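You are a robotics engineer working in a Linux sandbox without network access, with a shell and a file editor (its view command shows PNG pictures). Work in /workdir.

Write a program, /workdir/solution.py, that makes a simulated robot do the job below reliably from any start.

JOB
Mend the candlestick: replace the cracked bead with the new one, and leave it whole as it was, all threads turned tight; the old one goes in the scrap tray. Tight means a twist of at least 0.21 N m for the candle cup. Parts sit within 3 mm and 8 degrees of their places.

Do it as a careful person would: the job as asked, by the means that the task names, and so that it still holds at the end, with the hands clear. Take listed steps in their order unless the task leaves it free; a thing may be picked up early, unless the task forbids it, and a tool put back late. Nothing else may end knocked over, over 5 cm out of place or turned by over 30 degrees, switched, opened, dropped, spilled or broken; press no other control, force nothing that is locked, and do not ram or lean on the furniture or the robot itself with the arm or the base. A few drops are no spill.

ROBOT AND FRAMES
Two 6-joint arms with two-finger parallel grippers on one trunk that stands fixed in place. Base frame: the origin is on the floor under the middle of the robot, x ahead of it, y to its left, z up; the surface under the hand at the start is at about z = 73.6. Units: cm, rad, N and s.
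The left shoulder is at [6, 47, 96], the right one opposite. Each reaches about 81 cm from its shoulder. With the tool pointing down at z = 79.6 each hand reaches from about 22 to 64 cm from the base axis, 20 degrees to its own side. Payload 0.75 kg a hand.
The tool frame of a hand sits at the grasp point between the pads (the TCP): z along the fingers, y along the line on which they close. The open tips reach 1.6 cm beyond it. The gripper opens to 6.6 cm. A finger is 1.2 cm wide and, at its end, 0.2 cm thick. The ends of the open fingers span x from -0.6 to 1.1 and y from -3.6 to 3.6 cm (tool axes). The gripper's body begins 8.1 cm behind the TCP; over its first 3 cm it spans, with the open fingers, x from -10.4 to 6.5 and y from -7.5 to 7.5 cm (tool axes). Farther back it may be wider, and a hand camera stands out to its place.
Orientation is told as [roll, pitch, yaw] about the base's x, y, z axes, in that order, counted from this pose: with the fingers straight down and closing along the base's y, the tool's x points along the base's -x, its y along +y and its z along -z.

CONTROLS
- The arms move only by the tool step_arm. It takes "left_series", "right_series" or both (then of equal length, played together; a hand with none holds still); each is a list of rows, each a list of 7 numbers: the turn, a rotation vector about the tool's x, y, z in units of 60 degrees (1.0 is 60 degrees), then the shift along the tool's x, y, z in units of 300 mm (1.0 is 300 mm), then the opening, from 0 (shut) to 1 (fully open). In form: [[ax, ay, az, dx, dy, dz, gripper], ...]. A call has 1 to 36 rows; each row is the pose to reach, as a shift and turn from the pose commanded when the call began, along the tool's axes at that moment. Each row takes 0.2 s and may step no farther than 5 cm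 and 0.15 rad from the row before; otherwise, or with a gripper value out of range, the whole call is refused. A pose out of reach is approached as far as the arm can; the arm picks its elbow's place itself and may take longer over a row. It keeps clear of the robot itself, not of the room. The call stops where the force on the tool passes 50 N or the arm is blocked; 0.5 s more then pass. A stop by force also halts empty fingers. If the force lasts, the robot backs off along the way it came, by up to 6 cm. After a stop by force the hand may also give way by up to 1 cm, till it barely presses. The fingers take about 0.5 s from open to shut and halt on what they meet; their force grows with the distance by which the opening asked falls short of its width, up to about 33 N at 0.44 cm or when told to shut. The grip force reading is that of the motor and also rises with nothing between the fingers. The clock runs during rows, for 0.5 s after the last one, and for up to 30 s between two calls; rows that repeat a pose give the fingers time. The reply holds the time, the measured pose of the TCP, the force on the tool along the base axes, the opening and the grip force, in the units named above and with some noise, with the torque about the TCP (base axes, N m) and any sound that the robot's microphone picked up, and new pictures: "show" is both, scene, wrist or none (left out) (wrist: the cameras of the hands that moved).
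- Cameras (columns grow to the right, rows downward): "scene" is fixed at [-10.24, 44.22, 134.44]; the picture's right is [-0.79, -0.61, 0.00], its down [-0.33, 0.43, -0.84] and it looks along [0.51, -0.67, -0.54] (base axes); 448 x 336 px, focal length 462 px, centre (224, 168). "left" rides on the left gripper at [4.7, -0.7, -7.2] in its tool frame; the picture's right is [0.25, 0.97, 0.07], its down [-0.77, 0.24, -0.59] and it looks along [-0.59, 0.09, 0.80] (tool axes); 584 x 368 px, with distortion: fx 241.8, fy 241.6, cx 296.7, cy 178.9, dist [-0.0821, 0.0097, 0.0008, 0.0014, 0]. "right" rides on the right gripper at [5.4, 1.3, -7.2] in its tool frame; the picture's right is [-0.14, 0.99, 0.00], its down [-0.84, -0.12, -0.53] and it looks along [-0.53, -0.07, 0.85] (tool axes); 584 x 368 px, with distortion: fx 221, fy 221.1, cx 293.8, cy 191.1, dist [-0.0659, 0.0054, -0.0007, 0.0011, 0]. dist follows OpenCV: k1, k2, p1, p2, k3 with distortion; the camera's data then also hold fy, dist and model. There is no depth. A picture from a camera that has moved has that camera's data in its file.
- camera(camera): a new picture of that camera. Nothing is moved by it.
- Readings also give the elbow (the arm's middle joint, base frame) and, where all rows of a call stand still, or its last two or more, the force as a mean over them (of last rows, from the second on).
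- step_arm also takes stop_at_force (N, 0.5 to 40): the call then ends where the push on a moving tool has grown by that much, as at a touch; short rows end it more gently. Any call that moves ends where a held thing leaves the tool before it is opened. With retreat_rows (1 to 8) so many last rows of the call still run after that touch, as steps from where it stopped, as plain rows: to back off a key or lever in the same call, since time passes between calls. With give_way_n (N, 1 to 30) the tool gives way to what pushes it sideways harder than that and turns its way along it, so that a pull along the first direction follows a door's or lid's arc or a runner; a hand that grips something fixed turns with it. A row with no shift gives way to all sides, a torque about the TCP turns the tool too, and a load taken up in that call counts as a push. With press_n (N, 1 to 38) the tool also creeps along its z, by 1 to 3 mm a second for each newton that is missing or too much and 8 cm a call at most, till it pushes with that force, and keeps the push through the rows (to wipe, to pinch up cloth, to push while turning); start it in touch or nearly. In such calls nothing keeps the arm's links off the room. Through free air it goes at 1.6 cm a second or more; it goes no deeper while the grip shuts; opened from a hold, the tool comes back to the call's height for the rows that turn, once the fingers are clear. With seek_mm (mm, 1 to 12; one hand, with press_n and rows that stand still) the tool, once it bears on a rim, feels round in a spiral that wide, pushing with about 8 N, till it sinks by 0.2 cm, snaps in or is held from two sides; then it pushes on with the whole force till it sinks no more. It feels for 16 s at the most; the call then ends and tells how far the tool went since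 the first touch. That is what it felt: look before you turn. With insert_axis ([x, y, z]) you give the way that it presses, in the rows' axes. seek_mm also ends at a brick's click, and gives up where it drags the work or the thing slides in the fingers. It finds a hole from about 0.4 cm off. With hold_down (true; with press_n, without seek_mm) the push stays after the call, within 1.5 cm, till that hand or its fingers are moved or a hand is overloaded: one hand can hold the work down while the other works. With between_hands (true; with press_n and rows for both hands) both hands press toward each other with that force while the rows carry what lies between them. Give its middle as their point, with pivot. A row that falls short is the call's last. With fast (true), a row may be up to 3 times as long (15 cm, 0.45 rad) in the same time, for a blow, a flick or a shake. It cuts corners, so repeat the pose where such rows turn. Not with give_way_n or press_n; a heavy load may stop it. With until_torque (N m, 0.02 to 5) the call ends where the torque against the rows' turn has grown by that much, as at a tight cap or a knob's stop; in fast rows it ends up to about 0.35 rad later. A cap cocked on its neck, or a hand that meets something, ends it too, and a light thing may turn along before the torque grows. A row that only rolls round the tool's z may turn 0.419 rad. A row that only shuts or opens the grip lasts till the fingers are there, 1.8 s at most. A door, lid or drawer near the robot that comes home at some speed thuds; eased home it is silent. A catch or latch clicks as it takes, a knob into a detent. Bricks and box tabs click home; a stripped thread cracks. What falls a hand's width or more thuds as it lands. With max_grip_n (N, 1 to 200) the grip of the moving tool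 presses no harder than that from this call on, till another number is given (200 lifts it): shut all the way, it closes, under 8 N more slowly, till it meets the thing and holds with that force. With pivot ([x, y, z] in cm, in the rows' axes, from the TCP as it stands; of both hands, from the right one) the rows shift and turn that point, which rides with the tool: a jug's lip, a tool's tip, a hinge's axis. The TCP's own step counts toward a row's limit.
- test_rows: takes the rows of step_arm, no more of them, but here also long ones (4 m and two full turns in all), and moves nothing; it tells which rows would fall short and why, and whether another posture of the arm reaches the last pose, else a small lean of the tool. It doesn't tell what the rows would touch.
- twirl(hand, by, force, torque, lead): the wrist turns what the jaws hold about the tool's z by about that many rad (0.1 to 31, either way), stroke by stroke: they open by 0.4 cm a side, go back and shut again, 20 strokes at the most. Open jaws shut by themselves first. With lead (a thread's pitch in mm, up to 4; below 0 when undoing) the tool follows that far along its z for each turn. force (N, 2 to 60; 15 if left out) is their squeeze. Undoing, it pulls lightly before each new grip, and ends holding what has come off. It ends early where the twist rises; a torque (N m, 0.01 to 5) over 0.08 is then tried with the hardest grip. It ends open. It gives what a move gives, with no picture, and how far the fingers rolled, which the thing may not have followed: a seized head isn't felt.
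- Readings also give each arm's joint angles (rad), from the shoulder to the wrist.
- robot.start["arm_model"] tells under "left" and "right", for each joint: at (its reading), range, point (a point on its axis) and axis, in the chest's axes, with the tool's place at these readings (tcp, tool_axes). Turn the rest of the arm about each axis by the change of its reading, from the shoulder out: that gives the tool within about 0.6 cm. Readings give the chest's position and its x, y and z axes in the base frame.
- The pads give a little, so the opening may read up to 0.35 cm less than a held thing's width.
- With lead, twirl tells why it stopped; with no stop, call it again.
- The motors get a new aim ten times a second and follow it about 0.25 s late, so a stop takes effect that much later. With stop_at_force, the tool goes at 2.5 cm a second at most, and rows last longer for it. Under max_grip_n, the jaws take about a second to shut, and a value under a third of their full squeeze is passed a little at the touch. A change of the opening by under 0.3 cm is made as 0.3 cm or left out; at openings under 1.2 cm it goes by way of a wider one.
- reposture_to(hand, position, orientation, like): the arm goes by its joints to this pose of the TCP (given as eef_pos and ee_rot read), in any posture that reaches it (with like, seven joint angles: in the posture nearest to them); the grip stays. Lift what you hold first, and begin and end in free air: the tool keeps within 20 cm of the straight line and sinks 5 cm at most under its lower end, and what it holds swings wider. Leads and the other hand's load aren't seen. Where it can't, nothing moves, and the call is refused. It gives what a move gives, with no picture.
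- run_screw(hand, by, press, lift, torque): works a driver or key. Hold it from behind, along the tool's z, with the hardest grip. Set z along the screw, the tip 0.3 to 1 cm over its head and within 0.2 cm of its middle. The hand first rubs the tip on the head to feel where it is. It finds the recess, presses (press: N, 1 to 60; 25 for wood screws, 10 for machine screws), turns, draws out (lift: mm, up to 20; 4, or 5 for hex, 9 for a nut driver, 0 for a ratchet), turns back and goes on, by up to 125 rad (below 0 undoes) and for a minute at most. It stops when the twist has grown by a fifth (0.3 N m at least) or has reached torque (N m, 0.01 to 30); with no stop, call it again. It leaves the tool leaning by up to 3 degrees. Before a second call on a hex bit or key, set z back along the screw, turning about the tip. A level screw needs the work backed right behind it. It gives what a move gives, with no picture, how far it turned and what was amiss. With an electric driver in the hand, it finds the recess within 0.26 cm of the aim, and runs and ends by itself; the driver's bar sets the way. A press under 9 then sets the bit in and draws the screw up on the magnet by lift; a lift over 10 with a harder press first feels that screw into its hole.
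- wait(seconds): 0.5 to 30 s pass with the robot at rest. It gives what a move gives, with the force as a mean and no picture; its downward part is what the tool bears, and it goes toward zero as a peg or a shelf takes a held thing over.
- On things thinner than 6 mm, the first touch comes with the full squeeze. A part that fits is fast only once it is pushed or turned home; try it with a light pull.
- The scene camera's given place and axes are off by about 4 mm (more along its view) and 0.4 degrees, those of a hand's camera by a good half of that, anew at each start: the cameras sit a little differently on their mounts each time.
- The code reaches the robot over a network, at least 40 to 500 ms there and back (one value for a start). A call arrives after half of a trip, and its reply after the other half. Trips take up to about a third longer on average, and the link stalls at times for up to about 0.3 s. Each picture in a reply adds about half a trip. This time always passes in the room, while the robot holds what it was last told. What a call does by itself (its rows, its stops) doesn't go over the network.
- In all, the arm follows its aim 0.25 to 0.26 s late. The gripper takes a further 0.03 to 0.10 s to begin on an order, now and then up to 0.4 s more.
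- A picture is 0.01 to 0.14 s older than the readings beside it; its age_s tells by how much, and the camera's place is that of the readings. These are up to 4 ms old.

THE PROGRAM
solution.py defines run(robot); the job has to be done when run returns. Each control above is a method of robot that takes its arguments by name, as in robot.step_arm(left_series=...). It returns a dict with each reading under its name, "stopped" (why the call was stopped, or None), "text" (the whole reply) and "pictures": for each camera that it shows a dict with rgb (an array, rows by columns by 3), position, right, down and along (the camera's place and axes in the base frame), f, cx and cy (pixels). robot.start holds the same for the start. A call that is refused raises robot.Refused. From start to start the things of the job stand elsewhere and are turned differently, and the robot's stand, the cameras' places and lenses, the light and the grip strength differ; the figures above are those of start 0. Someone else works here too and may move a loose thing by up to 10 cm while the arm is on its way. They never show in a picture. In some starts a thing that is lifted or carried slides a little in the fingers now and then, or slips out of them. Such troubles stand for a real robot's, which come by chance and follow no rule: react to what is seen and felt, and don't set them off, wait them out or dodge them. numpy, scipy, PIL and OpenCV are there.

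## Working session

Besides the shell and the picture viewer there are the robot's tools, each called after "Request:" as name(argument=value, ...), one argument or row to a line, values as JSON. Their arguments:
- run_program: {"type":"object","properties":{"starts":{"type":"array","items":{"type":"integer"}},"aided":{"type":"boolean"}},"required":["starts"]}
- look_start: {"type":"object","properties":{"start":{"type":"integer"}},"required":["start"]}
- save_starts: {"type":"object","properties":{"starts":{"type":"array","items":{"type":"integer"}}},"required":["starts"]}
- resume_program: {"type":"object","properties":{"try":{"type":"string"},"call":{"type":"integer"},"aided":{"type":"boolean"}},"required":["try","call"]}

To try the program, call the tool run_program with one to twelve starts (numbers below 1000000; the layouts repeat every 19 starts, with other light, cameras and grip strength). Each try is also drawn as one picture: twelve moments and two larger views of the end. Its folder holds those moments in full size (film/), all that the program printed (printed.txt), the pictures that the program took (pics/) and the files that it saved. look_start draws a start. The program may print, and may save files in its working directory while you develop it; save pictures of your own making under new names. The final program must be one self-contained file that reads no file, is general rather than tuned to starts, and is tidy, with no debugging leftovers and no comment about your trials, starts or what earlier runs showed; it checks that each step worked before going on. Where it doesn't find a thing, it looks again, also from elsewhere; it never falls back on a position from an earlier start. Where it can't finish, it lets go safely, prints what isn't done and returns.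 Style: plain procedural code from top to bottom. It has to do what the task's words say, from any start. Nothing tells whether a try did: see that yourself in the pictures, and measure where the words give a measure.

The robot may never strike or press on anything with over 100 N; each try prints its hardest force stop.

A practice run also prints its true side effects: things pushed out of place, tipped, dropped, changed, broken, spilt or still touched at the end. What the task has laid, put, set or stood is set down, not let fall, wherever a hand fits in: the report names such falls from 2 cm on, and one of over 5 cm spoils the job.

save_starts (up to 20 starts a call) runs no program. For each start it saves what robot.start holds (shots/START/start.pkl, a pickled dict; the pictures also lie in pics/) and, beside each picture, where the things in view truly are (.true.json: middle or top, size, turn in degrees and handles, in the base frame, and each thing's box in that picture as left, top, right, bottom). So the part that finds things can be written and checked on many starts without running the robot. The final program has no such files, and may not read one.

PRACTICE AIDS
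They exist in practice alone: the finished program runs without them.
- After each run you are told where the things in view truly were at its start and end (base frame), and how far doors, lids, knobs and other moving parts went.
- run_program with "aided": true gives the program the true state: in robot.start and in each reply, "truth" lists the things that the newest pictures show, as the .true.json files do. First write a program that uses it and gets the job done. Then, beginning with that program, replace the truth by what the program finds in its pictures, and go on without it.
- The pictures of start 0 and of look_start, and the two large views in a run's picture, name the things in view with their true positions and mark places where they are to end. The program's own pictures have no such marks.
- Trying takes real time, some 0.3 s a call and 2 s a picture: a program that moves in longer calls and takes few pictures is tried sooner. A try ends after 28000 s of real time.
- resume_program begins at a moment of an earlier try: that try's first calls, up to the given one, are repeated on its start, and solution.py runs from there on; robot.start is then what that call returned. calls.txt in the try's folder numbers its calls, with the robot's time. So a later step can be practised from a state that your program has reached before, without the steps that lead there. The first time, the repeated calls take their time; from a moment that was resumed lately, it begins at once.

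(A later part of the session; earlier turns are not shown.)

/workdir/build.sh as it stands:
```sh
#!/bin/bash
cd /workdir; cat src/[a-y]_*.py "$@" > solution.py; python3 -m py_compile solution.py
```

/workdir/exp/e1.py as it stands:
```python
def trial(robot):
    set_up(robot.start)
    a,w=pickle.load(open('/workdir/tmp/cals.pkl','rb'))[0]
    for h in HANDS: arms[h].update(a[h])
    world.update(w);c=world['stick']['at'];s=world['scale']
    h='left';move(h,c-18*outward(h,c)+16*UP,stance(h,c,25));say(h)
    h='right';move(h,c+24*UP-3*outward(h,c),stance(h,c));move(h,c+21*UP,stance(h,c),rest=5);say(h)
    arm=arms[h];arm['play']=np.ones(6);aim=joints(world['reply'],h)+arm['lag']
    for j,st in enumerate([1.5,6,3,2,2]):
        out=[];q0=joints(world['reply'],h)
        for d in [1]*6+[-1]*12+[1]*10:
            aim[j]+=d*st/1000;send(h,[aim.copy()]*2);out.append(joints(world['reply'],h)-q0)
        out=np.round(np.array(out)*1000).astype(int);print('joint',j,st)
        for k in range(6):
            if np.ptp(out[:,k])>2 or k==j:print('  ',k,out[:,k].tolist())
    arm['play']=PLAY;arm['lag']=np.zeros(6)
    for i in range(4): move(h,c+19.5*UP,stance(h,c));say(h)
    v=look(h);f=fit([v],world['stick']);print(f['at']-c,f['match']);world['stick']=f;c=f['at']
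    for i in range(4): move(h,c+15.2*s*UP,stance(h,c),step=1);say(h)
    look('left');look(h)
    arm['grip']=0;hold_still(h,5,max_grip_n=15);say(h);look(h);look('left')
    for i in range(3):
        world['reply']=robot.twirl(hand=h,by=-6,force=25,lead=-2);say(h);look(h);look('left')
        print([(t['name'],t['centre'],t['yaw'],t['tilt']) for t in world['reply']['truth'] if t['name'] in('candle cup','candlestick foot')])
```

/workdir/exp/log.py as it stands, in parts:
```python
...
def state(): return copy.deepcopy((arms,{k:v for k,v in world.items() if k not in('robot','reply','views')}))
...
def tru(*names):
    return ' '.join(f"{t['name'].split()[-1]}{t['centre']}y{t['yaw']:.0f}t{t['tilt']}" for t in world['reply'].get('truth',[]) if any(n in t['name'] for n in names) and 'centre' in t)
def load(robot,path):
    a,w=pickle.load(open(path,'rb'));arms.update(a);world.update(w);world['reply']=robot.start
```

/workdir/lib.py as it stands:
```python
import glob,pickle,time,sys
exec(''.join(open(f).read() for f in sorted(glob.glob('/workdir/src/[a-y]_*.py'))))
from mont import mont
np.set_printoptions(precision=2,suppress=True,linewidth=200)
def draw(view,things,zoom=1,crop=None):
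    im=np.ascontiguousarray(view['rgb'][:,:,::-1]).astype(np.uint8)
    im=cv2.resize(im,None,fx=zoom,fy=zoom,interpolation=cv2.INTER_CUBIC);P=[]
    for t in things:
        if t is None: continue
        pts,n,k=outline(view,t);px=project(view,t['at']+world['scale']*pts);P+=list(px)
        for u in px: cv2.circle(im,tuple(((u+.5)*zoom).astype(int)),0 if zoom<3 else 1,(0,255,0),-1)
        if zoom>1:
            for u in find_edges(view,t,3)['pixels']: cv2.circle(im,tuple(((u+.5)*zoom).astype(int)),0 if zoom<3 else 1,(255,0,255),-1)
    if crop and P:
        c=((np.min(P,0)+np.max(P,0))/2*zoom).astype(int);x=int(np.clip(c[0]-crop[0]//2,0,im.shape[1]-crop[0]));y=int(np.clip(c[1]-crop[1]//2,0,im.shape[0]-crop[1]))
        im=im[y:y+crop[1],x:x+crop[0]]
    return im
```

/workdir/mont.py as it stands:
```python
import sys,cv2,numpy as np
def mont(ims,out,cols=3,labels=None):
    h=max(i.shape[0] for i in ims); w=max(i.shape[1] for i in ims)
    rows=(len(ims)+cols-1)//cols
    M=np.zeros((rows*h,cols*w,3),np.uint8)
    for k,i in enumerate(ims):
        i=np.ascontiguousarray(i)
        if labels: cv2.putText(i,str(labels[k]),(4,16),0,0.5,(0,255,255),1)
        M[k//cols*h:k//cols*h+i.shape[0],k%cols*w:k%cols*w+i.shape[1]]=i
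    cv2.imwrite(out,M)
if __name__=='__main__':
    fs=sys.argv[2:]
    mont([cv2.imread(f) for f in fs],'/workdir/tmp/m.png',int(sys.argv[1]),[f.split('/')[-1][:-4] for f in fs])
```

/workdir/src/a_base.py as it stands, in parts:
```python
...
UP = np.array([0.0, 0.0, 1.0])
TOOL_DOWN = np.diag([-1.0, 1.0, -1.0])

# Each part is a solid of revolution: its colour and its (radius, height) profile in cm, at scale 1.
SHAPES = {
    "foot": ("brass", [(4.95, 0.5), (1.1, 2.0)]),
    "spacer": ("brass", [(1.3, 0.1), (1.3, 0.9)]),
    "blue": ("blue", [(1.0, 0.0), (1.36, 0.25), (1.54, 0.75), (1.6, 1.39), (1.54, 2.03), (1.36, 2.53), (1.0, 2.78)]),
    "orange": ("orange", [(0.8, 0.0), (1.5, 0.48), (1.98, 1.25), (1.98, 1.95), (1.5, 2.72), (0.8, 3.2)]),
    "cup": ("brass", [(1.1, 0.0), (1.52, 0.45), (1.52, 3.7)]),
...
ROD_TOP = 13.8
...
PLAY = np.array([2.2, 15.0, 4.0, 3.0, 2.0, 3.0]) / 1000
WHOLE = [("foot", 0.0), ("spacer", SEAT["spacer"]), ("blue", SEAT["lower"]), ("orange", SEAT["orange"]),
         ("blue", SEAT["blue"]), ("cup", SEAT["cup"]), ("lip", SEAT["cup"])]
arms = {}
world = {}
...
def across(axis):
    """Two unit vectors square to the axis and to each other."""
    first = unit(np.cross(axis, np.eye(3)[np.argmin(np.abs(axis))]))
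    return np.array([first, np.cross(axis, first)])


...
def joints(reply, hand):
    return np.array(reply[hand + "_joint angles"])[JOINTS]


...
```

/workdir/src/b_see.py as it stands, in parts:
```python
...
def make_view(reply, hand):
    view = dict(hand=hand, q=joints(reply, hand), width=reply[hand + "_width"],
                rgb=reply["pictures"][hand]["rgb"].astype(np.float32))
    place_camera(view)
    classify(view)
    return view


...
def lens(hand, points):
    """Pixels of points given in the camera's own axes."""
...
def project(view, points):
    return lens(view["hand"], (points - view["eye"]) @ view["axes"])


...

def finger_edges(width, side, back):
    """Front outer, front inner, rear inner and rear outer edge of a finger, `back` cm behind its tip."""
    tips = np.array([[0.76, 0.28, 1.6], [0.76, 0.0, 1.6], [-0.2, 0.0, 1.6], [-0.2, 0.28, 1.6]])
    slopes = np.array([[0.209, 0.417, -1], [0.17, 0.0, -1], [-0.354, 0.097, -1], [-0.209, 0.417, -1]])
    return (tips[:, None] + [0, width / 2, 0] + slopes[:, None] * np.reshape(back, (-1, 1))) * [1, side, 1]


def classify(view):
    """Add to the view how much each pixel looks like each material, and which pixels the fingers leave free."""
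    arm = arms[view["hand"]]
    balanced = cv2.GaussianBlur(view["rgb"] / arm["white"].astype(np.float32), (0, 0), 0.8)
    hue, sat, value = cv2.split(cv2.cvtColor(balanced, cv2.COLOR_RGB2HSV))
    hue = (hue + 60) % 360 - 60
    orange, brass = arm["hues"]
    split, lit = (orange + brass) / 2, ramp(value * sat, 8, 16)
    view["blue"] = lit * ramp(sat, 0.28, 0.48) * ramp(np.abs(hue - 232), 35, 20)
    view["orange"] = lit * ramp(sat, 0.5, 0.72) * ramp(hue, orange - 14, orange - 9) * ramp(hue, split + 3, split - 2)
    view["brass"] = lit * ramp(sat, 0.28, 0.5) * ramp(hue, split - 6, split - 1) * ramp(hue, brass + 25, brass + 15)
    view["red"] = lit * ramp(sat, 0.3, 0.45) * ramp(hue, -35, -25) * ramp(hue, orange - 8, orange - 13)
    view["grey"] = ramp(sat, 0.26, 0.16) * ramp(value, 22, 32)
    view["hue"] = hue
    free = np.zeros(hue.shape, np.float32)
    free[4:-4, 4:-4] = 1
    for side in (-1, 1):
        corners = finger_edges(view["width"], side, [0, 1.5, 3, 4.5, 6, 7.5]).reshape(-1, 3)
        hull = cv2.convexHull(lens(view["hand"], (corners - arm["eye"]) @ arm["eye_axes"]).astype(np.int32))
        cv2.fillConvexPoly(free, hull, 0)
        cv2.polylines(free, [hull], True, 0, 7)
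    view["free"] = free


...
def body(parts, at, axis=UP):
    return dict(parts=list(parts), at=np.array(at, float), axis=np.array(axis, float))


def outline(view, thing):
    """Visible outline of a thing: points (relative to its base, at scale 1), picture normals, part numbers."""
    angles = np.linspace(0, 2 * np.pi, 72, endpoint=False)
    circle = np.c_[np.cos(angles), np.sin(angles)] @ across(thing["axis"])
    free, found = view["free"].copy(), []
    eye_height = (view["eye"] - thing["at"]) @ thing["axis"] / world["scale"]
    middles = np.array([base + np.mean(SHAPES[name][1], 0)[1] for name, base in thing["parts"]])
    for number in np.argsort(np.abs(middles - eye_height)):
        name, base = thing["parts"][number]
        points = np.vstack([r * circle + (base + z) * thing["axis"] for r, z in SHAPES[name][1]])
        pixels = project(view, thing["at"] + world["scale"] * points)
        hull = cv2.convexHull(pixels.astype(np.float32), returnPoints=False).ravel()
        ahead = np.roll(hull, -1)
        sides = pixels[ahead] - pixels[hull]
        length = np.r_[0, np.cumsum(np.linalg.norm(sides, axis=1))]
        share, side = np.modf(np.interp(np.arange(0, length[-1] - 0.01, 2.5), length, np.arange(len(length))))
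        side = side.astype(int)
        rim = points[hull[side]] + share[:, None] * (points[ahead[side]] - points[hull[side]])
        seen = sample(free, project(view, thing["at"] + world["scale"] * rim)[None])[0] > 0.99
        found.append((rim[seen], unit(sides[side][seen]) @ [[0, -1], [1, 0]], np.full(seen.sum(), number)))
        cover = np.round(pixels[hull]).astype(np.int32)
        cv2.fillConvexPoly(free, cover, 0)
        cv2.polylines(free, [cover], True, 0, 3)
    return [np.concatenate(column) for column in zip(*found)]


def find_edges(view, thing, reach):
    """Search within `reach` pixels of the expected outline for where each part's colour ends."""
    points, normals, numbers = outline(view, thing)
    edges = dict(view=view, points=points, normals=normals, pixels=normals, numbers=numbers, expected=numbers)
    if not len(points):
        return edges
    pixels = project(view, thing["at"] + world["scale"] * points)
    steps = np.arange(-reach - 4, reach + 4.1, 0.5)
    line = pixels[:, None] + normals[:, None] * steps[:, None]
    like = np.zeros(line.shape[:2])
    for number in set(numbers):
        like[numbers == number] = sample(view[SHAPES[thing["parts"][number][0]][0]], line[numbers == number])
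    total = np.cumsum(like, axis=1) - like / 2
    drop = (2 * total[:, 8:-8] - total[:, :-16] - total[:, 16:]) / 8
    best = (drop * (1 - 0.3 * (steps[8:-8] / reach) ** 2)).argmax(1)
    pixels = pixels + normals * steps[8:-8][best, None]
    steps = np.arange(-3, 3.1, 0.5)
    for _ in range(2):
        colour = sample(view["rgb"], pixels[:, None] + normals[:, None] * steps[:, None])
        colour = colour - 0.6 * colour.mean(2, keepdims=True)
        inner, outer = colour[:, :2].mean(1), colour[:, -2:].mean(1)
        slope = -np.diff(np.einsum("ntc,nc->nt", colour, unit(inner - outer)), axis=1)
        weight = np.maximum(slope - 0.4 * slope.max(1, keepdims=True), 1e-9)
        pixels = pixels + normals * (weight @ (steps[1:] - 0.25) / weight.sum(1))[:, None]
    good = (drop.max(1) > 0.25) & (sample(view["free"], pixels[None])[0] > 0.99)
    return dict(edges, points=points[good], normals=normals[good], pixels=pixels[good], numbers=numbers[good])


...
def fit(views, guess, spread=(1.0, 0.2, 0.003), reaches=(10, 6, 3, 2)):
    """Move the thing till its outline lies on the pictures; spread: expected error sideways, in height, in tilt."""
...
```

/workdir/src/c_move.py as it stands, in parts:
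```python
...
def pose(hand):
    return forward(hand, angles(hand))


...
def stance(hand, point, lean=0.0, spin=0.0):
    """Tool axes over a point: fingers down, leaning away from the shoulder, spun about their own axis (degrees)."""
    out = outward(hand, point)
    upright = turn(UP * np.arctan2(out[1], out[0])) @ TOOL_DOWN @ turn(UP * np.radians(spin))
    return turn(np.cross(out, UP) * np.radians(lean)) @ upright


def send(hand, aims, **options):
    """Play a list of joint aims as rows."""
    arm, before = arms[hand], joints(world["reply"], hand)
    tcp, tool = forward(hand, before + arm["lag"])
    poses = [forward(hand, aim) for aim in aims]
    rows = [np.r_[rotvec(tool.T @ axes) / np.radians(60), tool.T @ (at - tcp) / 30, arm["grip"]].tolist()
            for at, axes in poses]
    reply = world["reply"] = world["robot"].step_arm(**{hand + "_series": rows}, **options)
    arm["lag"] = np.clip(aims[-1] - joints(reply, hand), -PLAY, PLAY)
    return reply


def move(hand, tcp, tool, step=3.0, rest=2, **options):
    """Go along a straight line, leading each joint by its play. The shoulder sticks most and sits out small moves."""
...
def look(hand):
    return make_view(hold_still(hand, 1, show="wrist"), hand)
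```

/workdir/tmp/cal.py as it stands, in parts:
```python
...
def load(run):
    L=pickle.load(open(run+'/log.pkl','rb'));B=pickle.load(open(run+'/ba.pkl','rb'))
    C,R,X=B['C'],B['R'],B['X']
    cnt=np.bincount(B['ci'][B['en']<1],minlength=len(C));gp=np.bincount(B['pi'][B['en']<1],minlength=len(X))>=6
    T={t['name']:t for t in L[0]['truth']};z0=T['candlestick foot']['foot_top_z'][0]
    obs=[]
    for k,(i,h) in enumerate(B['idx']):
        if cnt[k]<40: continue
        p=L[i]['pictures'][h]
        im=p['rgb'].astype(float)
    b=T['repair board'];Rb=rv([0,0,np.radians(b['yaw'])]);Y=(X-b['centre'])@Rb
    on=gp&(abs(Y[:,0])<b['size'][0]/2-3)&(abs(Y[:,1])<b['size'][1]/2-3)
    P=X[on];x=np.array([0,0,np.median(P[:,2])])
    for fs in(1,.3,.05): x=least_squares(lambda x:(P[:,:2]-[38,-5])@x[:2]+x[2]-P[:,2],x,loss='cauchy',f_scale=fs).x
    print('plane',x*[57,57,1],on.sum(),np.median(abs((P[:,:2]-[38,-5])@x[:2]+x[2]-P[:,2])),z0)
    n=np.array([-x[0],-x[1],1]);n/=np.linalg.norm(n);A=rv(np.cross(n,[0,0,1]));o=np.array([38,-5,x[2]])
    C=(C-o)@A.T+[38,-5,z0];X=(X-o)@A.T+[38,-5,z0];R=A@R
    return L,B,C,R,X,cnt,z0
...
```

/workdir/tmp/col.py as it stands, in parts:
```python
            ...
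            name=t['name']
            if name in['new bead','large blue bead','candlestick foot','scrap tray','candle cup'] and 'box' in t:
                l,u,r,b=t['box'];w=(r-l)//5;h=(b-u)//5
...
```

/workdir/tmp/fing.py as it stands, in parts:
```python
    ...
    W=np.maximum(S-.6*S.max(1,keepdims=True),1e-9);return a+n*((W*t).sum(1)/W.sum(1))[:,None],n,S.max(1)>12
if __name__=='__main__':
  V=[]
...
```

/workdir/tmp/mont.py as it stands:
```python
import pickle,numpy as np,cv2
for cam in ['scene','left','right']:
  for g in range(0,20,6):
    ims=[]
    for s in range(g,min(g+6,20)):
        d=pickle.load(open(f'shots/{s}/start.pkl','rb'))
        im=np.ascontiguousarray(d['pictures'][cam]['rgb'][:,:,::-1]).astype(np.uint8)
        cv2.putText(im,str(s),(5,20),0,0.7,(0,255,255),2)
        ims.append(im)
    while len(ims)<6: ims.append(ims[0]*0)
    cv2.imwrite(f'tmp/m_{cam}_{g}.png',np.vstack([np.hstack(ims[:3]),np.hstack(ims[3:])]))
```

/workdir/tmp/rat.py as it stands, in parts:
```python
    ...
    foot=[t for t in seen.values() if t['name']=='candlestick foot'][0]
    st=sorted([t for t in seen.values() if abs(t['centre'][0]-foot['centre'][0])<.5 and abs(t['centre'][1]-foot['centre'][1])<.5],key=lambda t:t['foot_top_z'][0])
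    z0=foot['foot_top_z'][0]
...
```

```bash
cd /workdir && ls exp; cat exp/e3.py; head -c 5000 runs/006_start0/printed.txt
```

```text
e1.py
e2.py
e3.py
e4.py
e5.py
e6.py
log.py
def trial(robot):
    set_up(robot.start)
    a,w=pickle.load(open('/workdir/tmp/cals.pkl','rb'))[0]
    for h in HANDS: arms[h].update(a[h])
    world.update(w);c=world['stick']['at'];s=world['scale']
    h='left';move(h,c-18*outward(h,c)+16*UP,stance(h,c,25))
    h='right';move(h,c+24*UP-3*outward(h,c),stance(h,c));move(h,c+21*UP,stance(h,c),rest=5);say(h)
    u=outward(h,c);B=np.array([u,np.cross(UP,u),UP])
    def stepc(d,n=2):
        R=Rotation.from_euler('xyz',world['reply'][h+'_ee_rot']).as_matrix()@TOOL_DOWN
        r=world['reply']=robot.step_arm(right_series=[[0,0,a,*map(float,R.T@(np.array(d)@B)/30),1] for a in(.02,-.02,.02,0)],show='wrist')
        v=make_view(r,h);f=fit([v],world['stick'],(.3,.3,.0005),(4,2))
        rd=B@(v['tcp']-c);return np.r_[rd,B@(v['tcp']-f['at']),np.array(joints(r,h))*10,B@r[h+'_contact_force']/10]
    def show(name,out,rows):
        out=np.array(out);out[:,:12]-=out[0,:12];out=np.round(out*100).astype(int);print(name)
        for k in rows:print('  ',['r','t','z','Vr','Vt','Vz','q0','q1','q2','q3','q4','q5','Fr','Ft','Fz'][k],*out[:,k])
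    show('still',[stepc([0,0,0]) for i in range(3)],[0,3,4,5,8,12])
    seq=[0]+[1]*10+[-1]*16
    show('radial .5',[stepc([.05*d,0,0]) for d in seq],[0,3,4,5,7,8,10,12])
    show('tang .5',[stepc([0,.05*d,0]) for d in seq],[1,3,4,5,6,9,13])
    show('z 1.5',[stepc([0,0,.15*d]) for d in seq],[2,3,4,5,7,8,10,12])
3 r t 8.3 [-0.2  -0.03 20.61] tilt [-0.19 -0.76] F [-4.5, -6.2, -2.2] T [0.09, -0.09, 0.04] w 6.59 0.0 None | 
still
   r 0 4 0
   Vr 0 5 1
   Vt 0 0 6
   Vz 0 -2 -19
   q2 0 0 0
   Fr -79 28 -87
radial .5
   r 0 0 0 9 9 18 25 36 42 51 51 51 51 51 33 33 33 18 4 -5 3 -15 -16 -22 -20 -31 -31
   Vr 0 0 1 11 11 15 22 32 44 47 47 49 45 47 33 31 28 16 6 -2 1 -13 -22 -28 -24 -28 -31
   Vt 0 1 2 3 4 6 0 6 2 7 1 2 4 4 3 3 4 2 8 3 1 3 3 4 3 4 5
   Vz 0 0 -3 -7 -7 3 0 -5 0 0 0 -14 -18 -20 -67 -67 -67 -122 -137 -144 -160 -192 -189 -179 -181 -182 -183
   q1 0 0 0 4 4 5 10 19 24 28 28 28 28 28 28 28 28 30 30 30 30 30 24 24 23 21 19
   q2 0 0 0 -5 -5 -12 -19 -35 -44 -51 -51 -47 -46 -46 -30 -30 -30 -14 -7 -5 -2 10 17 14 19 23 26
   q4 0 0 0 0 0 2 5 14 19 21 21 17 16 16 10 10 10 2 2 5 -2 -5 -11 -5 -11 -9 -12
   Fr -17 -25 -16 -86 35 -94 -59 -56 -63 -16 -37 24 -6 35 44 -15 52 74 -9 -13 89 16 40 59 70 8 67
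tang .5
   t 0 4 4 4 12 12 16 16 27 27 27 27 27 27 27 27 27 27 16 16 16 4 4 4 -7 -22 -22
   Vr 0 1 4 4 10 14 5 15 14 11 12 1 3 8 13 13 6 4 2 -2 -3 0 -3 -5 -3 10 0
   Vt 0 0 0 -1 5 5 12 12 23 24 24 25 25 25 25 26 25 25 18 13 13 -2 -8 -7 -14 -28 -25
   Vz 0 28 38 9 40 38 39 39 42 21 21 5 31 30 29 24 7 6 7 22 22 18 20 21 19 40 17
   q0 0 0 0 0 3 3 3 3 5 5 5 5 5 5 5 5 5 5 3 3 3 0 0 0 -2 -4 -4
   q3 0 2 2 2 -2 -2 0 0 0 0 0 0 0 0 0 0 0 0 0 0 0 2 2 2 2 0 0
   Ft 5 5 4 2 1 -6 3 1 -7 -2 5 1 0 10 6 2 3 1 5 -9 0 3 -2 -2 8 -4 2
z 1.5
   z 0 12 15 18 42 81 75 115 111 127 149 169 169 154 101 60 68 53 12 12 12 -10 -27 -36 -36 -31 -78
   Vr 0 0 -3 -6 -4 -3 -3 -2 3 -7 -6 8 8 3 5 1 5 7 0 -1 -1 1 4 10 15 12 7
   Vt 0 2 -3 -3 -10 -5 -4 -8 -9 -7 -5 -5 -8 -4 -7 -9 -7 -11 -8 -7 -4 -8 -7 -12 -7 -2 -3
   Vz 0 11 19 21 44 82 81 110 115 124 140 167 167 149 105 65 72 57 10 12 12 -12 -25 -33 -32 -32 -78
   q1 0 0 0 -1 -1 -1 -1 -3 -1 -3 -3 -3 -3 -3 -1 -1 -1 -1 -1 -1 -1 -1 0 0 0 -1 0
   q2 0 -4 -5 -4 -12 -25 -23 -33 -35 -37 -44 -51 -51 -46 -32 -18 -21 -16 -2 -2 -2 5 9 12 12 12 26
   q4 0 6 9 9 20 27 28 37 39 40 49 49 49 44 32 20 21 14 4 4 4 -5 -10 -14 -17 -15 -29
   Fr 85 -28 50 22 -26 84 -11 -32 58 15 -28 21 17 76 53 81 23 45 21 -26 4 79 88 65 60 33 37
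```

```bash
cd /workdir && sed -n 8,12p exp/e2.py | cut -c1-250; head -c 3500 runs/005_start0/printed.txt
```

```text
    u=outward(h,c);B=np.array([u,np.cross(UP,u),UP])
    def stepc(d,n=2):
        R=Rotation.from_euler('xyz',world['reply'][h+'_ee_rot']).as_matrix()@TOOL_DOWN
        r=world['reply']=robot.step_arm(right_series=[[0,0,0,*map(float,R.T@(np.array(d)@B)/30),1]]*n,show='wrist')
        v=make_view(r,h);f=fit([v],world['stick'],(.3,.3,.0005),(4,2))
3 r t 8.3 [-0.2  -0.03 20.61] tilt [-0.19 -0.76] F [-4.5, -6.2, -2.2] T [0.09, -0.09, 0.04] w 6.59 0.0 None | 
still
   r 0 0 0 0 0 0 0 0
   Vr 0 0 0 0 0 0 0 0
   Vt 0 0 0 0 0 0 0 0
   Vz 0 1 -1 0 0 0 0 0
   q2 0 0 0 0 0 0 0 0
   Fr -78 -80 -83 -90 -81 -81 -79 -86
radial .5
   r 0 7 12 21 37 37 44 44 56 61 61 72 72 72 72 72 65 65 54 54 51 38 18 18 13 13 13 13 13 6 -5
   Vr 0 6 16 21 34 34 47 47 61 63 63 73 73 73 73 73 64 63 51 51 53 39 22 22 11 10 11 11 10 2 -3
   Vt 0 1 2 3 3 3 3 3 3 3 3 3 3 3 3 3 3 3 3 4 3 3 3 3 4 4 4 4 4 4 4
   Vz 0 -1 -7 -6 -6 -7 -4 -8 -15 -7 -7 -8 -8 -7 -8 -7 -42 -42 -72 -73 -75 -111 -171 -172 -188 -188 -188 -188 -188 -186 -187
   q1 0 3 8 12 20 20 27 27 34 36 36 43 43 43 43 43 45 45 45 45 45 45 47 47 45 45 45 45 45 40 36
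   q2 0 -7 -14 -21 -35 -35 -49 -49 -57 -64 -64 -78 -78 -78 -78 -78 -68 -68 -59 -59 -57 -47 -28 -28 -21 -21 -21 -21 -21 -12 -3
   q4 0 3 7 9 14 14 23 23 24 28 28 35 35 35 35 35 29 29 26 26 26 23 14 14 10 10 10 10 10 5 2
   Fr -76 -89 -90 -86 -80 -86 -60 -91 -96 -85 -91 -90 -82 -54 -45 6 7 9 55 56 28 69 90 64 99 109 101 94 103 96 95
tang .5
   t 0 0 0 0 5 5 5 16 27 27 38 38 38 38 38 38 38 38 38 38 27 27 27 16 5 5 5 5 0 0 -11
   Vr 0 0 3 0 -2 -4 -4 -6 -9 -10 -14 -12 -12 -14 -14 -14 -14 -14 -16 -14 -14 -14 -14 -14 -16 -16 -16 -16 -17 -17 -17
   Vt 0 0 0 4 9 14 14 22 26 31 35 40 40 40 40 40 40 40 40 40 34 34 28 19 13 13 13 7 4 -2 -8
   Vz 0 0 -1 -9 -8 -10 -10 -12 -23 -23 -20 -17 -17 -17 -16 -16 -16 -16 -7 -8 -8 -9 -9 -10 -7 -7 -7 -8 -7 -7 -7
   q0 0 0 0 0 1 1 1 3 5 5 7 7 7 7 7 7 7 7 7 7 5 5 5 3 1 1 1 1 0 0 -2
   q3 0 0 0 0 0 0 0 0 0 0 0 0 0 0 0 0 0 0 0 0 0 0 0 0 0 0 0 0 0 0 0
   Ft -2 2 3 7 1 -10 6 7 -3 0 1 -14 1 -1 -1 -1 -4 -2 -1 1 7 1 8 4 1 2 -1 -5 6 -4 8
z 1.5
   z 0 0 38 74 94 95 95 95 101 143 149 195 196 196 196 190 190 172 142 142 101 80 65 42 47 0 -15 -21 -42 -66 -78
   Vr 0 -6 0 7 8 10 10 -2 -8 -3 -5 -1 -3 -3 -3 4 11 14 8 11 4 4 4 7 7 8 8 8 5 3 3
   Vt 0 -6 -7 -7 -7 -7 -7 -7 -7 -7 -7 -6 -7 -7 -7 -7 -7 -7 -7 -7 -7 -11 -11 -11 -11 -11 -11 -11 -11 -11 -11
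   Vz 0 3 34 71 92 91 91 92 100 143 149 187 188 188 188 187 187 172 140 139 98 76 57 43 41 1 -14 -23 -43 -68 -80
   q1 0 0 -2 -2 -2 -2 -2 -2 -2 -2 -2 -4 -4 -4 -4 -2 -2 -2 -2 -2 -2 -2 -2 0 -2 0 0 0 0 0 0
   q2 0 0 -9 -21 -28 -28 -28 -28 -30 -44 -46 -58 -58 -58 -58 -60 -60 -54 -44 -44 -30 -23 -18 -14 -12 0 5 7 14 22 26
   q4 0 2 9 18 23 25 25 30 35 45 49 56 58 58 58 56 51 47 38 37 28 23 16 11 9 -3 -9 -12 -17 -26 -28
   Fr 54 -15 2 -25 -36 25 78 13 -9 -18 -22 -27 -18 6 36 73 74 81 77 70 74 87 86 98 55 82 82 78 85 99 94
```

```bash
cd /workdir && cat >> lib.py <<'E'
def loadrun(d):
    d=glob.glob('/workdir/runs/%03d_*'%d)[0]
    a,w=pickle.load(open(d+'/state.pkl','rb'));arms.update(a);world.update(w)
    return pickle.load(open(d+'/log.pkl','rb'))
E
cat > tmp/t4.py <<'E'
import sys;sys.path.insert(0,'/workdir')
from lib import *
L=loadrun(9);s=world['scale'];ims=[]
CUP=[('cup',0),('lip',0)]
for i in (4,6):
    v=make_view(L[i],'right')
    f=fit([v],body(WHOLE[:5],world['stick']['at']))
    for sp in [(.3,.5,.003),(.3,.5,.05)]:
        g=fit([v],body(CUP,v['tcp']+2.1*v['tool'][:,2],-v['tool'][:,2]),sp)
        print(f['at'],f['matches'],(g['at']-v['tcp'])@v['tool'],np.degrees(g['axis']@v['tool'])[:2],g['matches'],g['seen'],g['at']-f['at'])
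    ims.append(draw(v,[f,g],4,(600,900)))
ims.append(cv2.resize((np.dstack([v['blue'],v['brass'],v['orange']])*255).astype(np.uint8)[50:275,200:350],None,fx=4,fy=4))
print(arms['right']['hues'],v['hue'][165:265:5,272])
mont(ims,'tmp/m.png',3)
E
python3 tmp/t4.py
```

```text
Traceback (most recent call last):
  File "/workdir/tmp/t4.py", line 6, in <module>
    v=make_view(L[i],'right')
  File "<string>", line 101, in make_view
KeyError: 'right'
```

View /workdir/tmp/m.png

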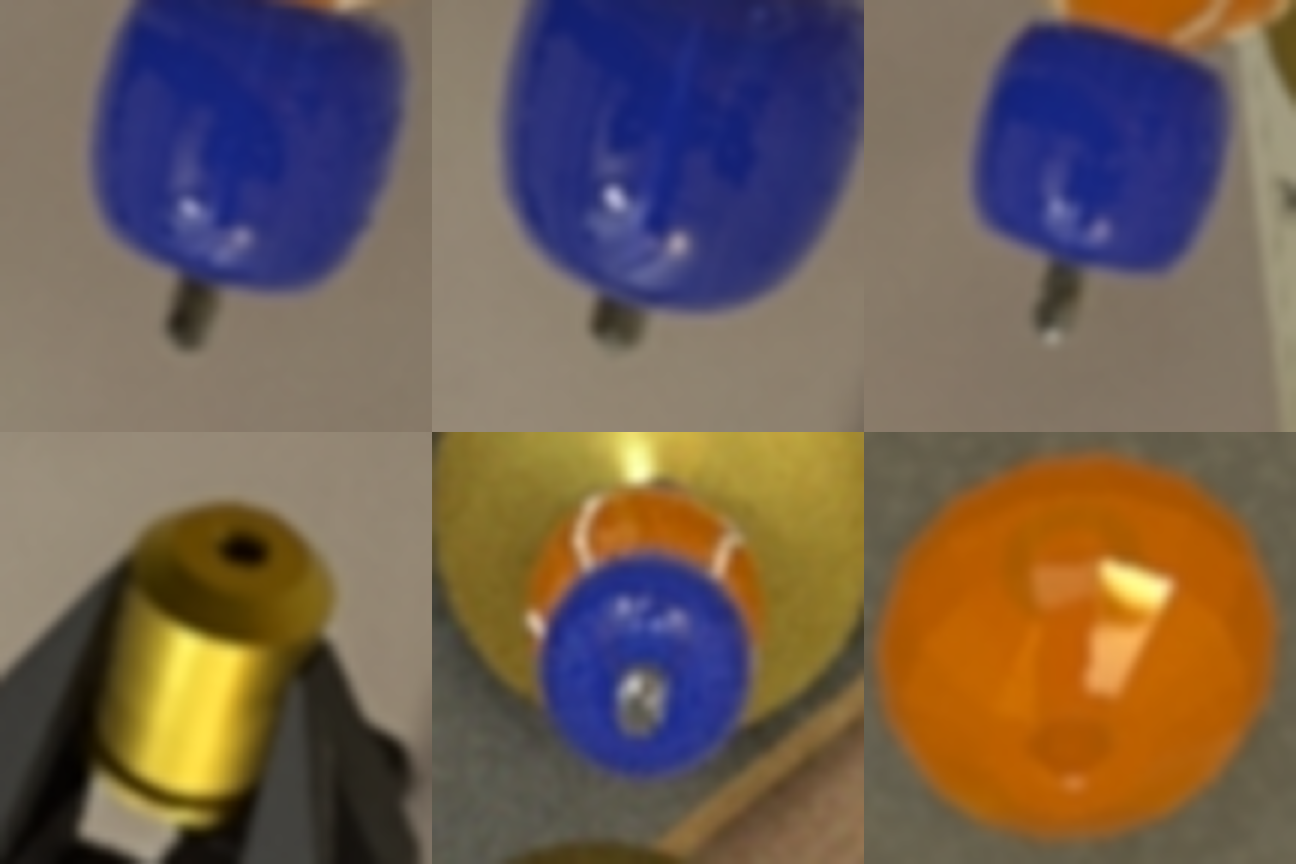

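```bash
cd /workdir && sed -i 's/for i in (4,6)/for i in (5,7)/' tmp/t4.py && python3 tmp/t4.py
```

```text
[38.38 -2.83 74.49] [0.95 0.   0.   0.74 0.63] [-0.03 -0.    2.48] [ 0.01 -0.02] [0.9  0.49] [28 51] [-0.21 -0.19 15.61]
[38.38 -2.83 74.49] [0.95 0.   0.   0.74 0.63] [-0.04  0.03  2.47] [ 0.6  -1.02] [0.9  0.51] [28 51] [-0.18 -0.17 15.62]
[38.3  -2.88 74.43] [0.98 0.   0.   0.59 0.96] [-0.03 -0.    2.48] [ 0.01 -0.02] [0.93 0.32] [28 51] [-0.07  0.03 20.53]
[38.3  -2.88 74.43] [0.98 0.   0.   0.59 0.96] [-0.03  0.02  2.47] [ 0.34 -0.95] [0.93 0.34] [28 51] [-0.05  0.05 20.53]
(np.float32(30.270842), np.float32(48.16386)) [43.51 44.71 45.14 45.01 45.23 45.11 44.55 45.66 46.52 43.61 42.33 41.24 39.38 39.95 38.07 39.25 34.88 34.68 37.48 46.54]
```

View /workdir/tmp/m.png

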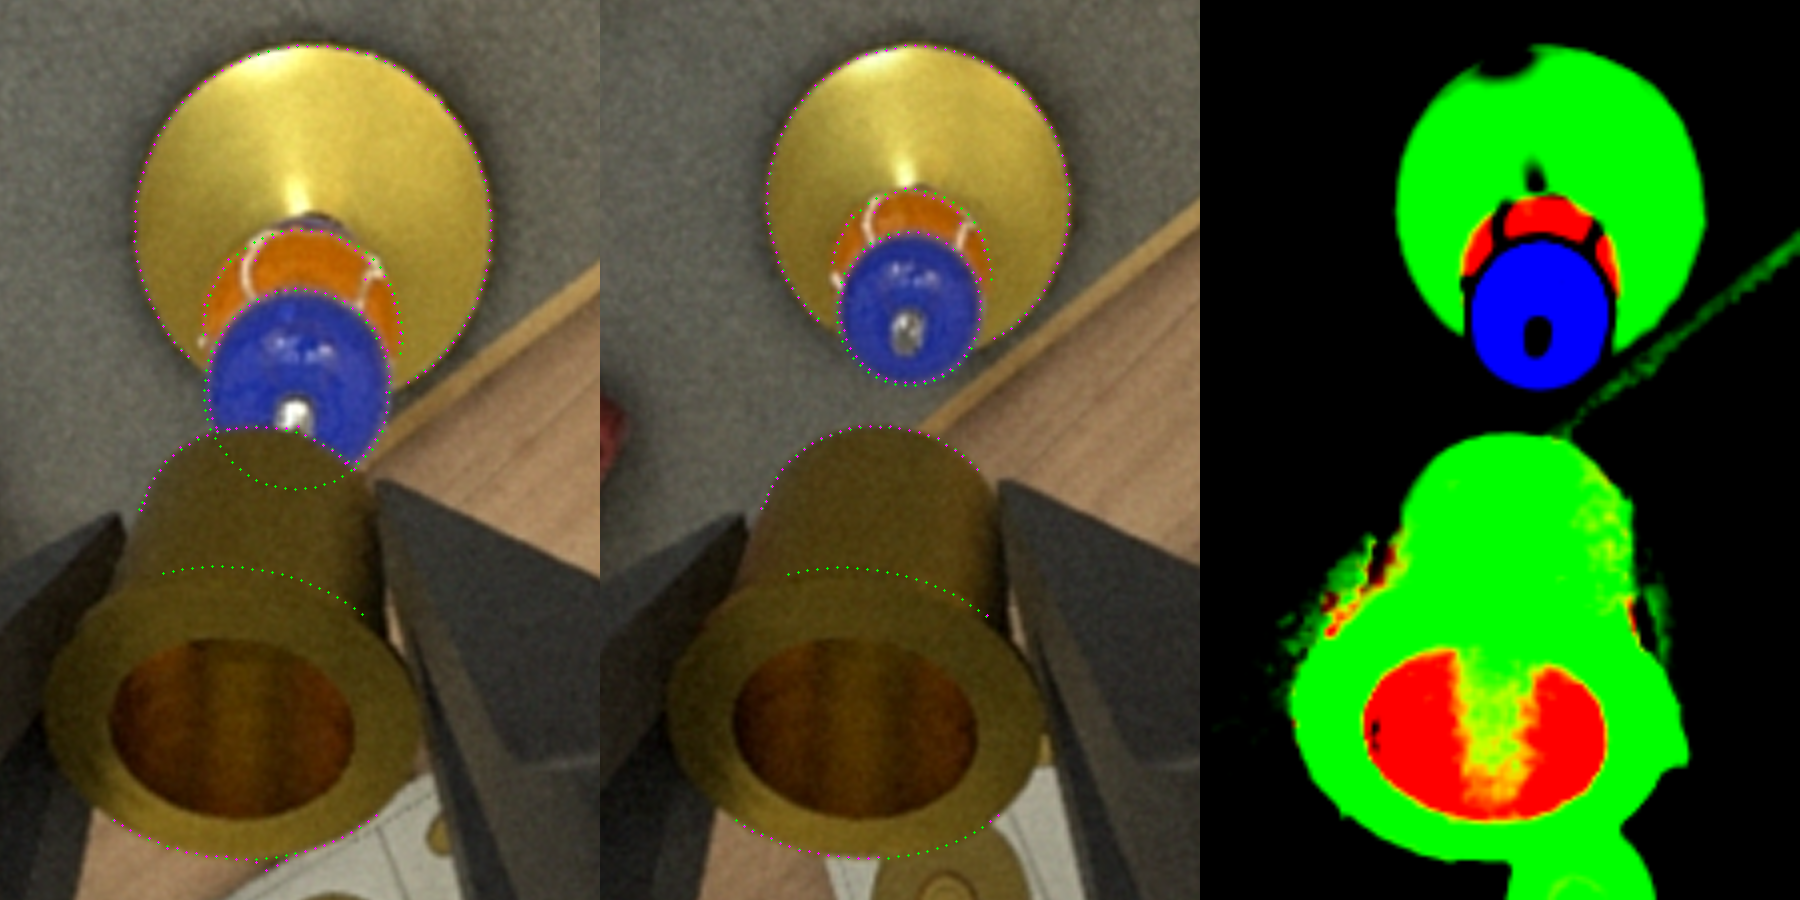

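```bash
cd /workdir && cat > tmp/plan.py <<'E'
import sys;sys.path.insert(0,'/workdir')
from lib import *
import json
def things(k):
    T={}
    for f in glob.glob(f'shots/{k}/**/*.true.json',recursive=True):
        d=json.load(open(f));d=d if isinstance(d,list) else d.get('things',d)
        for t in d:
            if 'foot_top_z' in t:T[t['name']]=t
    return T
if __name__=='__main__':
  ims=[];Z=3.4
  P=lambda x,y:(int((50-y)*Z),int((75-x)*Z))
  for k in range(19):
    im=np.full((int(70*Z),int(100*Z),3),255,np.uint8);T=things(k)
    for n,t in sorted(T.items(),key=lambda t:t[1]['foot_top_z'][1]):
        c=np.array(t['centre'][:2]);a=np.radians(t['yaw']);u=np.array([np.cos(a),np.sin(a)]);v=np.array([-u[1],u[0]]);h=t['foot_top_z'][1]-74.4
        pts=np.array([P(*(c+i*u*t['size'][0]/2+j*v*t['size'][1]/2)) for i,j in[(1,1),(1,-1),(-1,-1),(-1,1)]])
        if n=='repair board':cv2.fillPoly(im,[pts],(200,200,200))
        elif n=='scrap tray':cv2.fillPoly(im,[pts],(0,0,200))
        elif n=='candlestick foot':cv2.circle(im,P(*c),int(5*Z),(0,200,200),-1)
        elif n=='new bead':cv2.circle(im,P(*c),int(2*Z),(0,120,255),-1)
        elif not any(w in n for w in('bead','cup','spacer')):
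            cv2.polylines(im,[pts],True,(0,100,0) if h>3 else (150,220,150));
            if h>3:cv2.putText(im,'%.0f'%h,P(*c),0,.4,(0,0,0))
    for s in(1,-1):cv2.circle(im,P(6,47*s),int(58*Z),(255,100,100))
    cv2.rectangle(im,(0,0),(im.shape[1],im.shape[0]),0);cv2.putText(im,str(k),(3,15),0,.5,(0,0,0));ims.append(im)
  mont(ims,'tmp/m.png',5)
E
python3 tmp/plan.py
```

```text
(no output)
```

View /workdir/tmp/m.png

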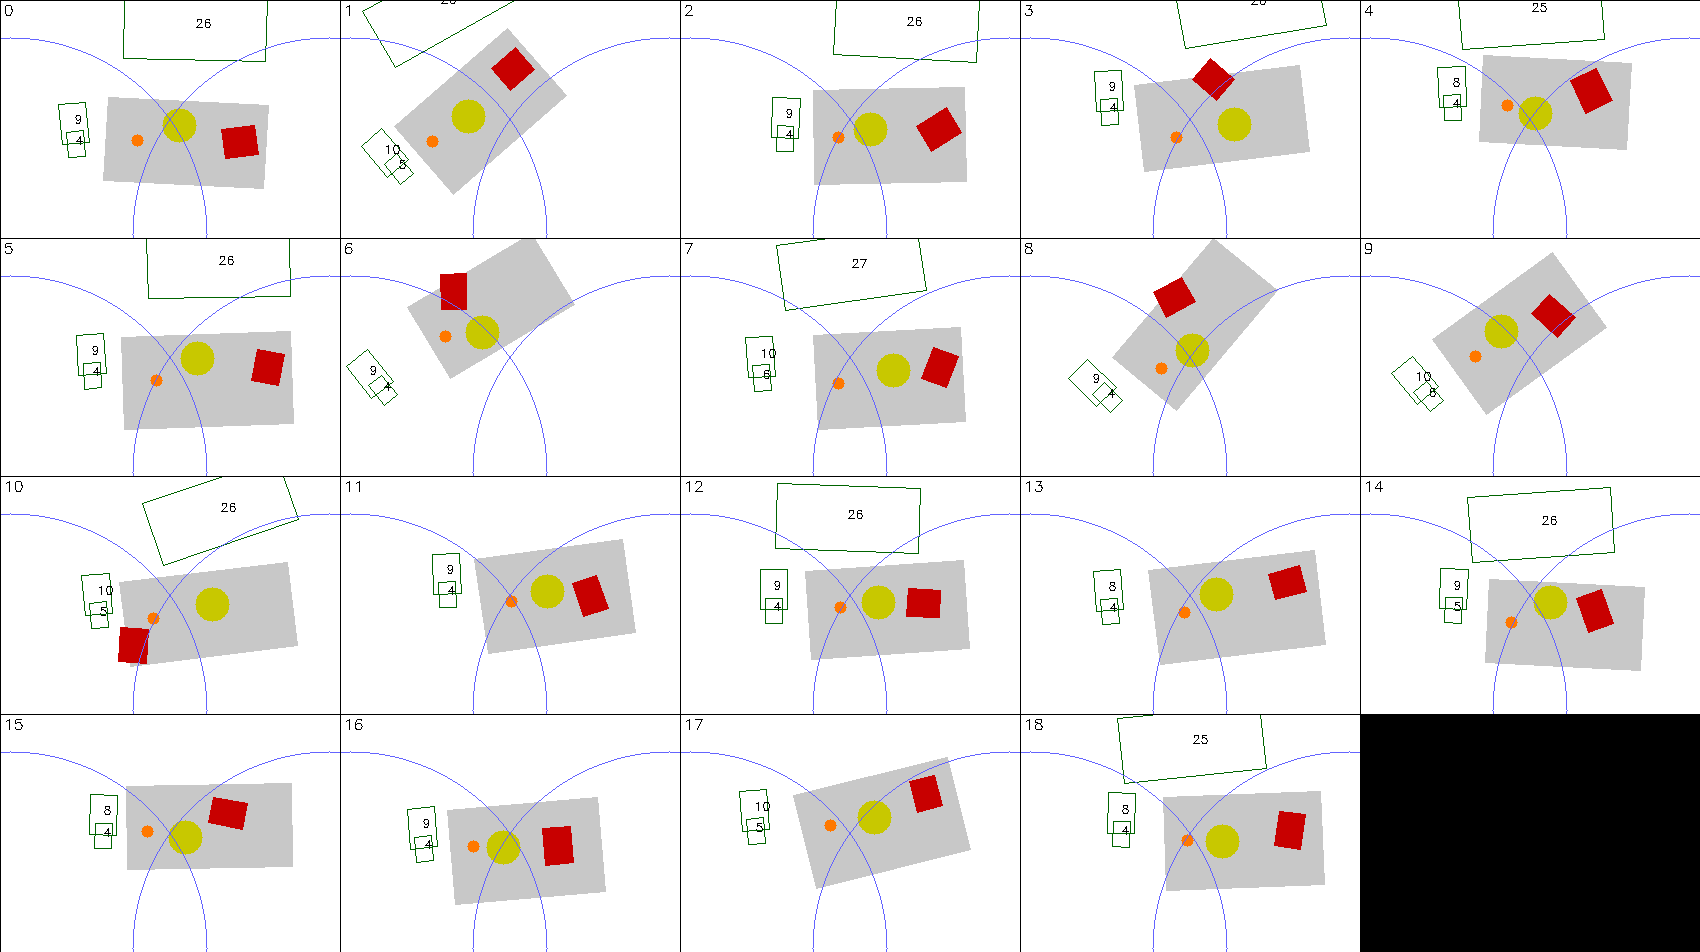

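```bash
cd /workdir && python3 - <<'E'
s=open('src/c_move.py').read()
s=s.replace('''    arm["lag"] = np.clip(aims[-1] - joints(reply, hand), -PLAY, PLAY)
''','''    lag = aims[-1] - joints(reply, hand)
    excess = lag - np.clip(lag, -PLAY, PLAY)
    doubt = 1 if reply["stopped"] or np.abs(excess).max() > 0.06 else 0.3 * np.any(aims[-1] != before + arm["lag"])
    arm["lag"] = lag - doubt * excess
''')
open('src/c_move.py','w').write(s)
s=open('src/b_see.py').read()
s=s.replace('''def find_edges(view''','''def without(view, thing):
    """The view with the thing's outline taken out of its free pixels."""
    free = view["free"].copy()
    for name, base in thing["parts"]:
        cover(free, project(view, thing["at"] + world["scale"] * surface(name, base, thing["axis"])), 9)
    return dict(view, free=free)


def find_edges(view''')
s=s.replace('''def outline(view, thing):''','''def surface(name, base, axis):
    circle = CIRCLE @ across(axis)
    return np.vstack([radius * circle + (base + height) * axis for radius, height in SHAPES[name][1]])


def outline(view, thing):''')
s=s.replace('''    angles = np.linspace(0, 2 * np.pi, 72, endpoint=False)
    circle = np.c_[np.cos(angles), np.sin(angles)] @ across(thing["axis"])
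''','')
s=s.replace('''        name, base = thing["parts"][number]
        points = np.vstack([r * circle + (base + z) * thing["axis"] for r, z in SHAPES[name][1]])
''','''        points = surface(*thing["parts"][number], thing["axis"])
''')
s=s.replace('''        cover = np.round(pixels[hull]).astype(np.int32)
        cv2.fillConvexPoly(free, cover, 0)
        cv2.polylines(free, [cover], True, 0, 3)
''','''        cover(free, pixels, 3)
''')
s=s.replace('''        hull = cv2.convexHull(lens(view["hand"], (corners - arm["eye"]) @ arm["eye_axes"]).astype(np.int32))
        cv2.fillConvexPoly(free, hull, 0)
        cv2.polylines(free, [hull], True, 0, 7)
''','''        cover(free, lens(view["hand"], (corners - arm["eye"]) @ arm["eye_axes"]), 7)
''')
s=s.replace('''def finger_edges(''','''def cover(mask, pixels, border):
    hull = cv2.convexHull(np.round(pixels).astype(np.int32))
    cv2.fillConvexPoly(mask, hull, 0)
    cv2.polylines(mask, [hull], True, 0, border)


def finger_edges(''')
open('src/b_see.py','w').write(s)
s=open('src/a_base.py').read()
s=s.replace('''TOOL_DOWN = np.diag([-1.0, 1.0, -1.0])
''','''TOOL_DOWN = np.diag([-1.0, 1.0, -1.0])
CIRCLE = np.array([[np.cos(angle), np.sin(angle)] for angle in np.radians(range(0, 360, 5))])
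''')
open('src/a_base.py','w').write(s)
E
cat > exp/e7.py <<'E'
CUP=[('cup',0),('lip',0)]
def trial(robot):
    load(robot,'/workdir/runs/009_start0/state.pkl')
    s=world['scale'];h='right';arm=arms[h];c=world['stick']['at']
    R=stance(h,c,0,90);inh=np.array([-.03,0,2.48])
    def see(tag):
        v=look(h);cup=fit([v],body(CUP,v['tcp']+v['tool']@inh,-v['tool'][:,2]),(.1,.1,.003),(4,2))
        f=fit([without(v,cup)],body(WHOLE[:5],world['stick']['at']));world['stick']=f
        d=cup['at']-f['at']-ROD_TOP*s*UP;r=world['reply']
        print(len(robot.log)-1,tag,d,'F',r[h+'_contact_force'],tru('cup','foot'));return d
    d=see('0')
    for off in [(0,0),(.15,0),(0,.2),(-.25,0),(0,-.3),(.35,0),(0,0)]:
        print('OFFSET',off)
        for z in (1.6,1.0,.6,.2,-.3,-.8,-1.2):
            p,_=pose(h);move(h,p+np.r_[off,z]-d,R,step=1.5);d=see(z)
            if world['reply'][h+'_contact_force'][2]>6:break
        if len(robot.log)>20 and off==(0,0):break
        p,_=pose(h);move(h,p+[0,0,2.2-d[2]],R,step=1);d=see('up')
E
./build.sh exp/log.py exp/e7.py
```

```text
(no output)
```

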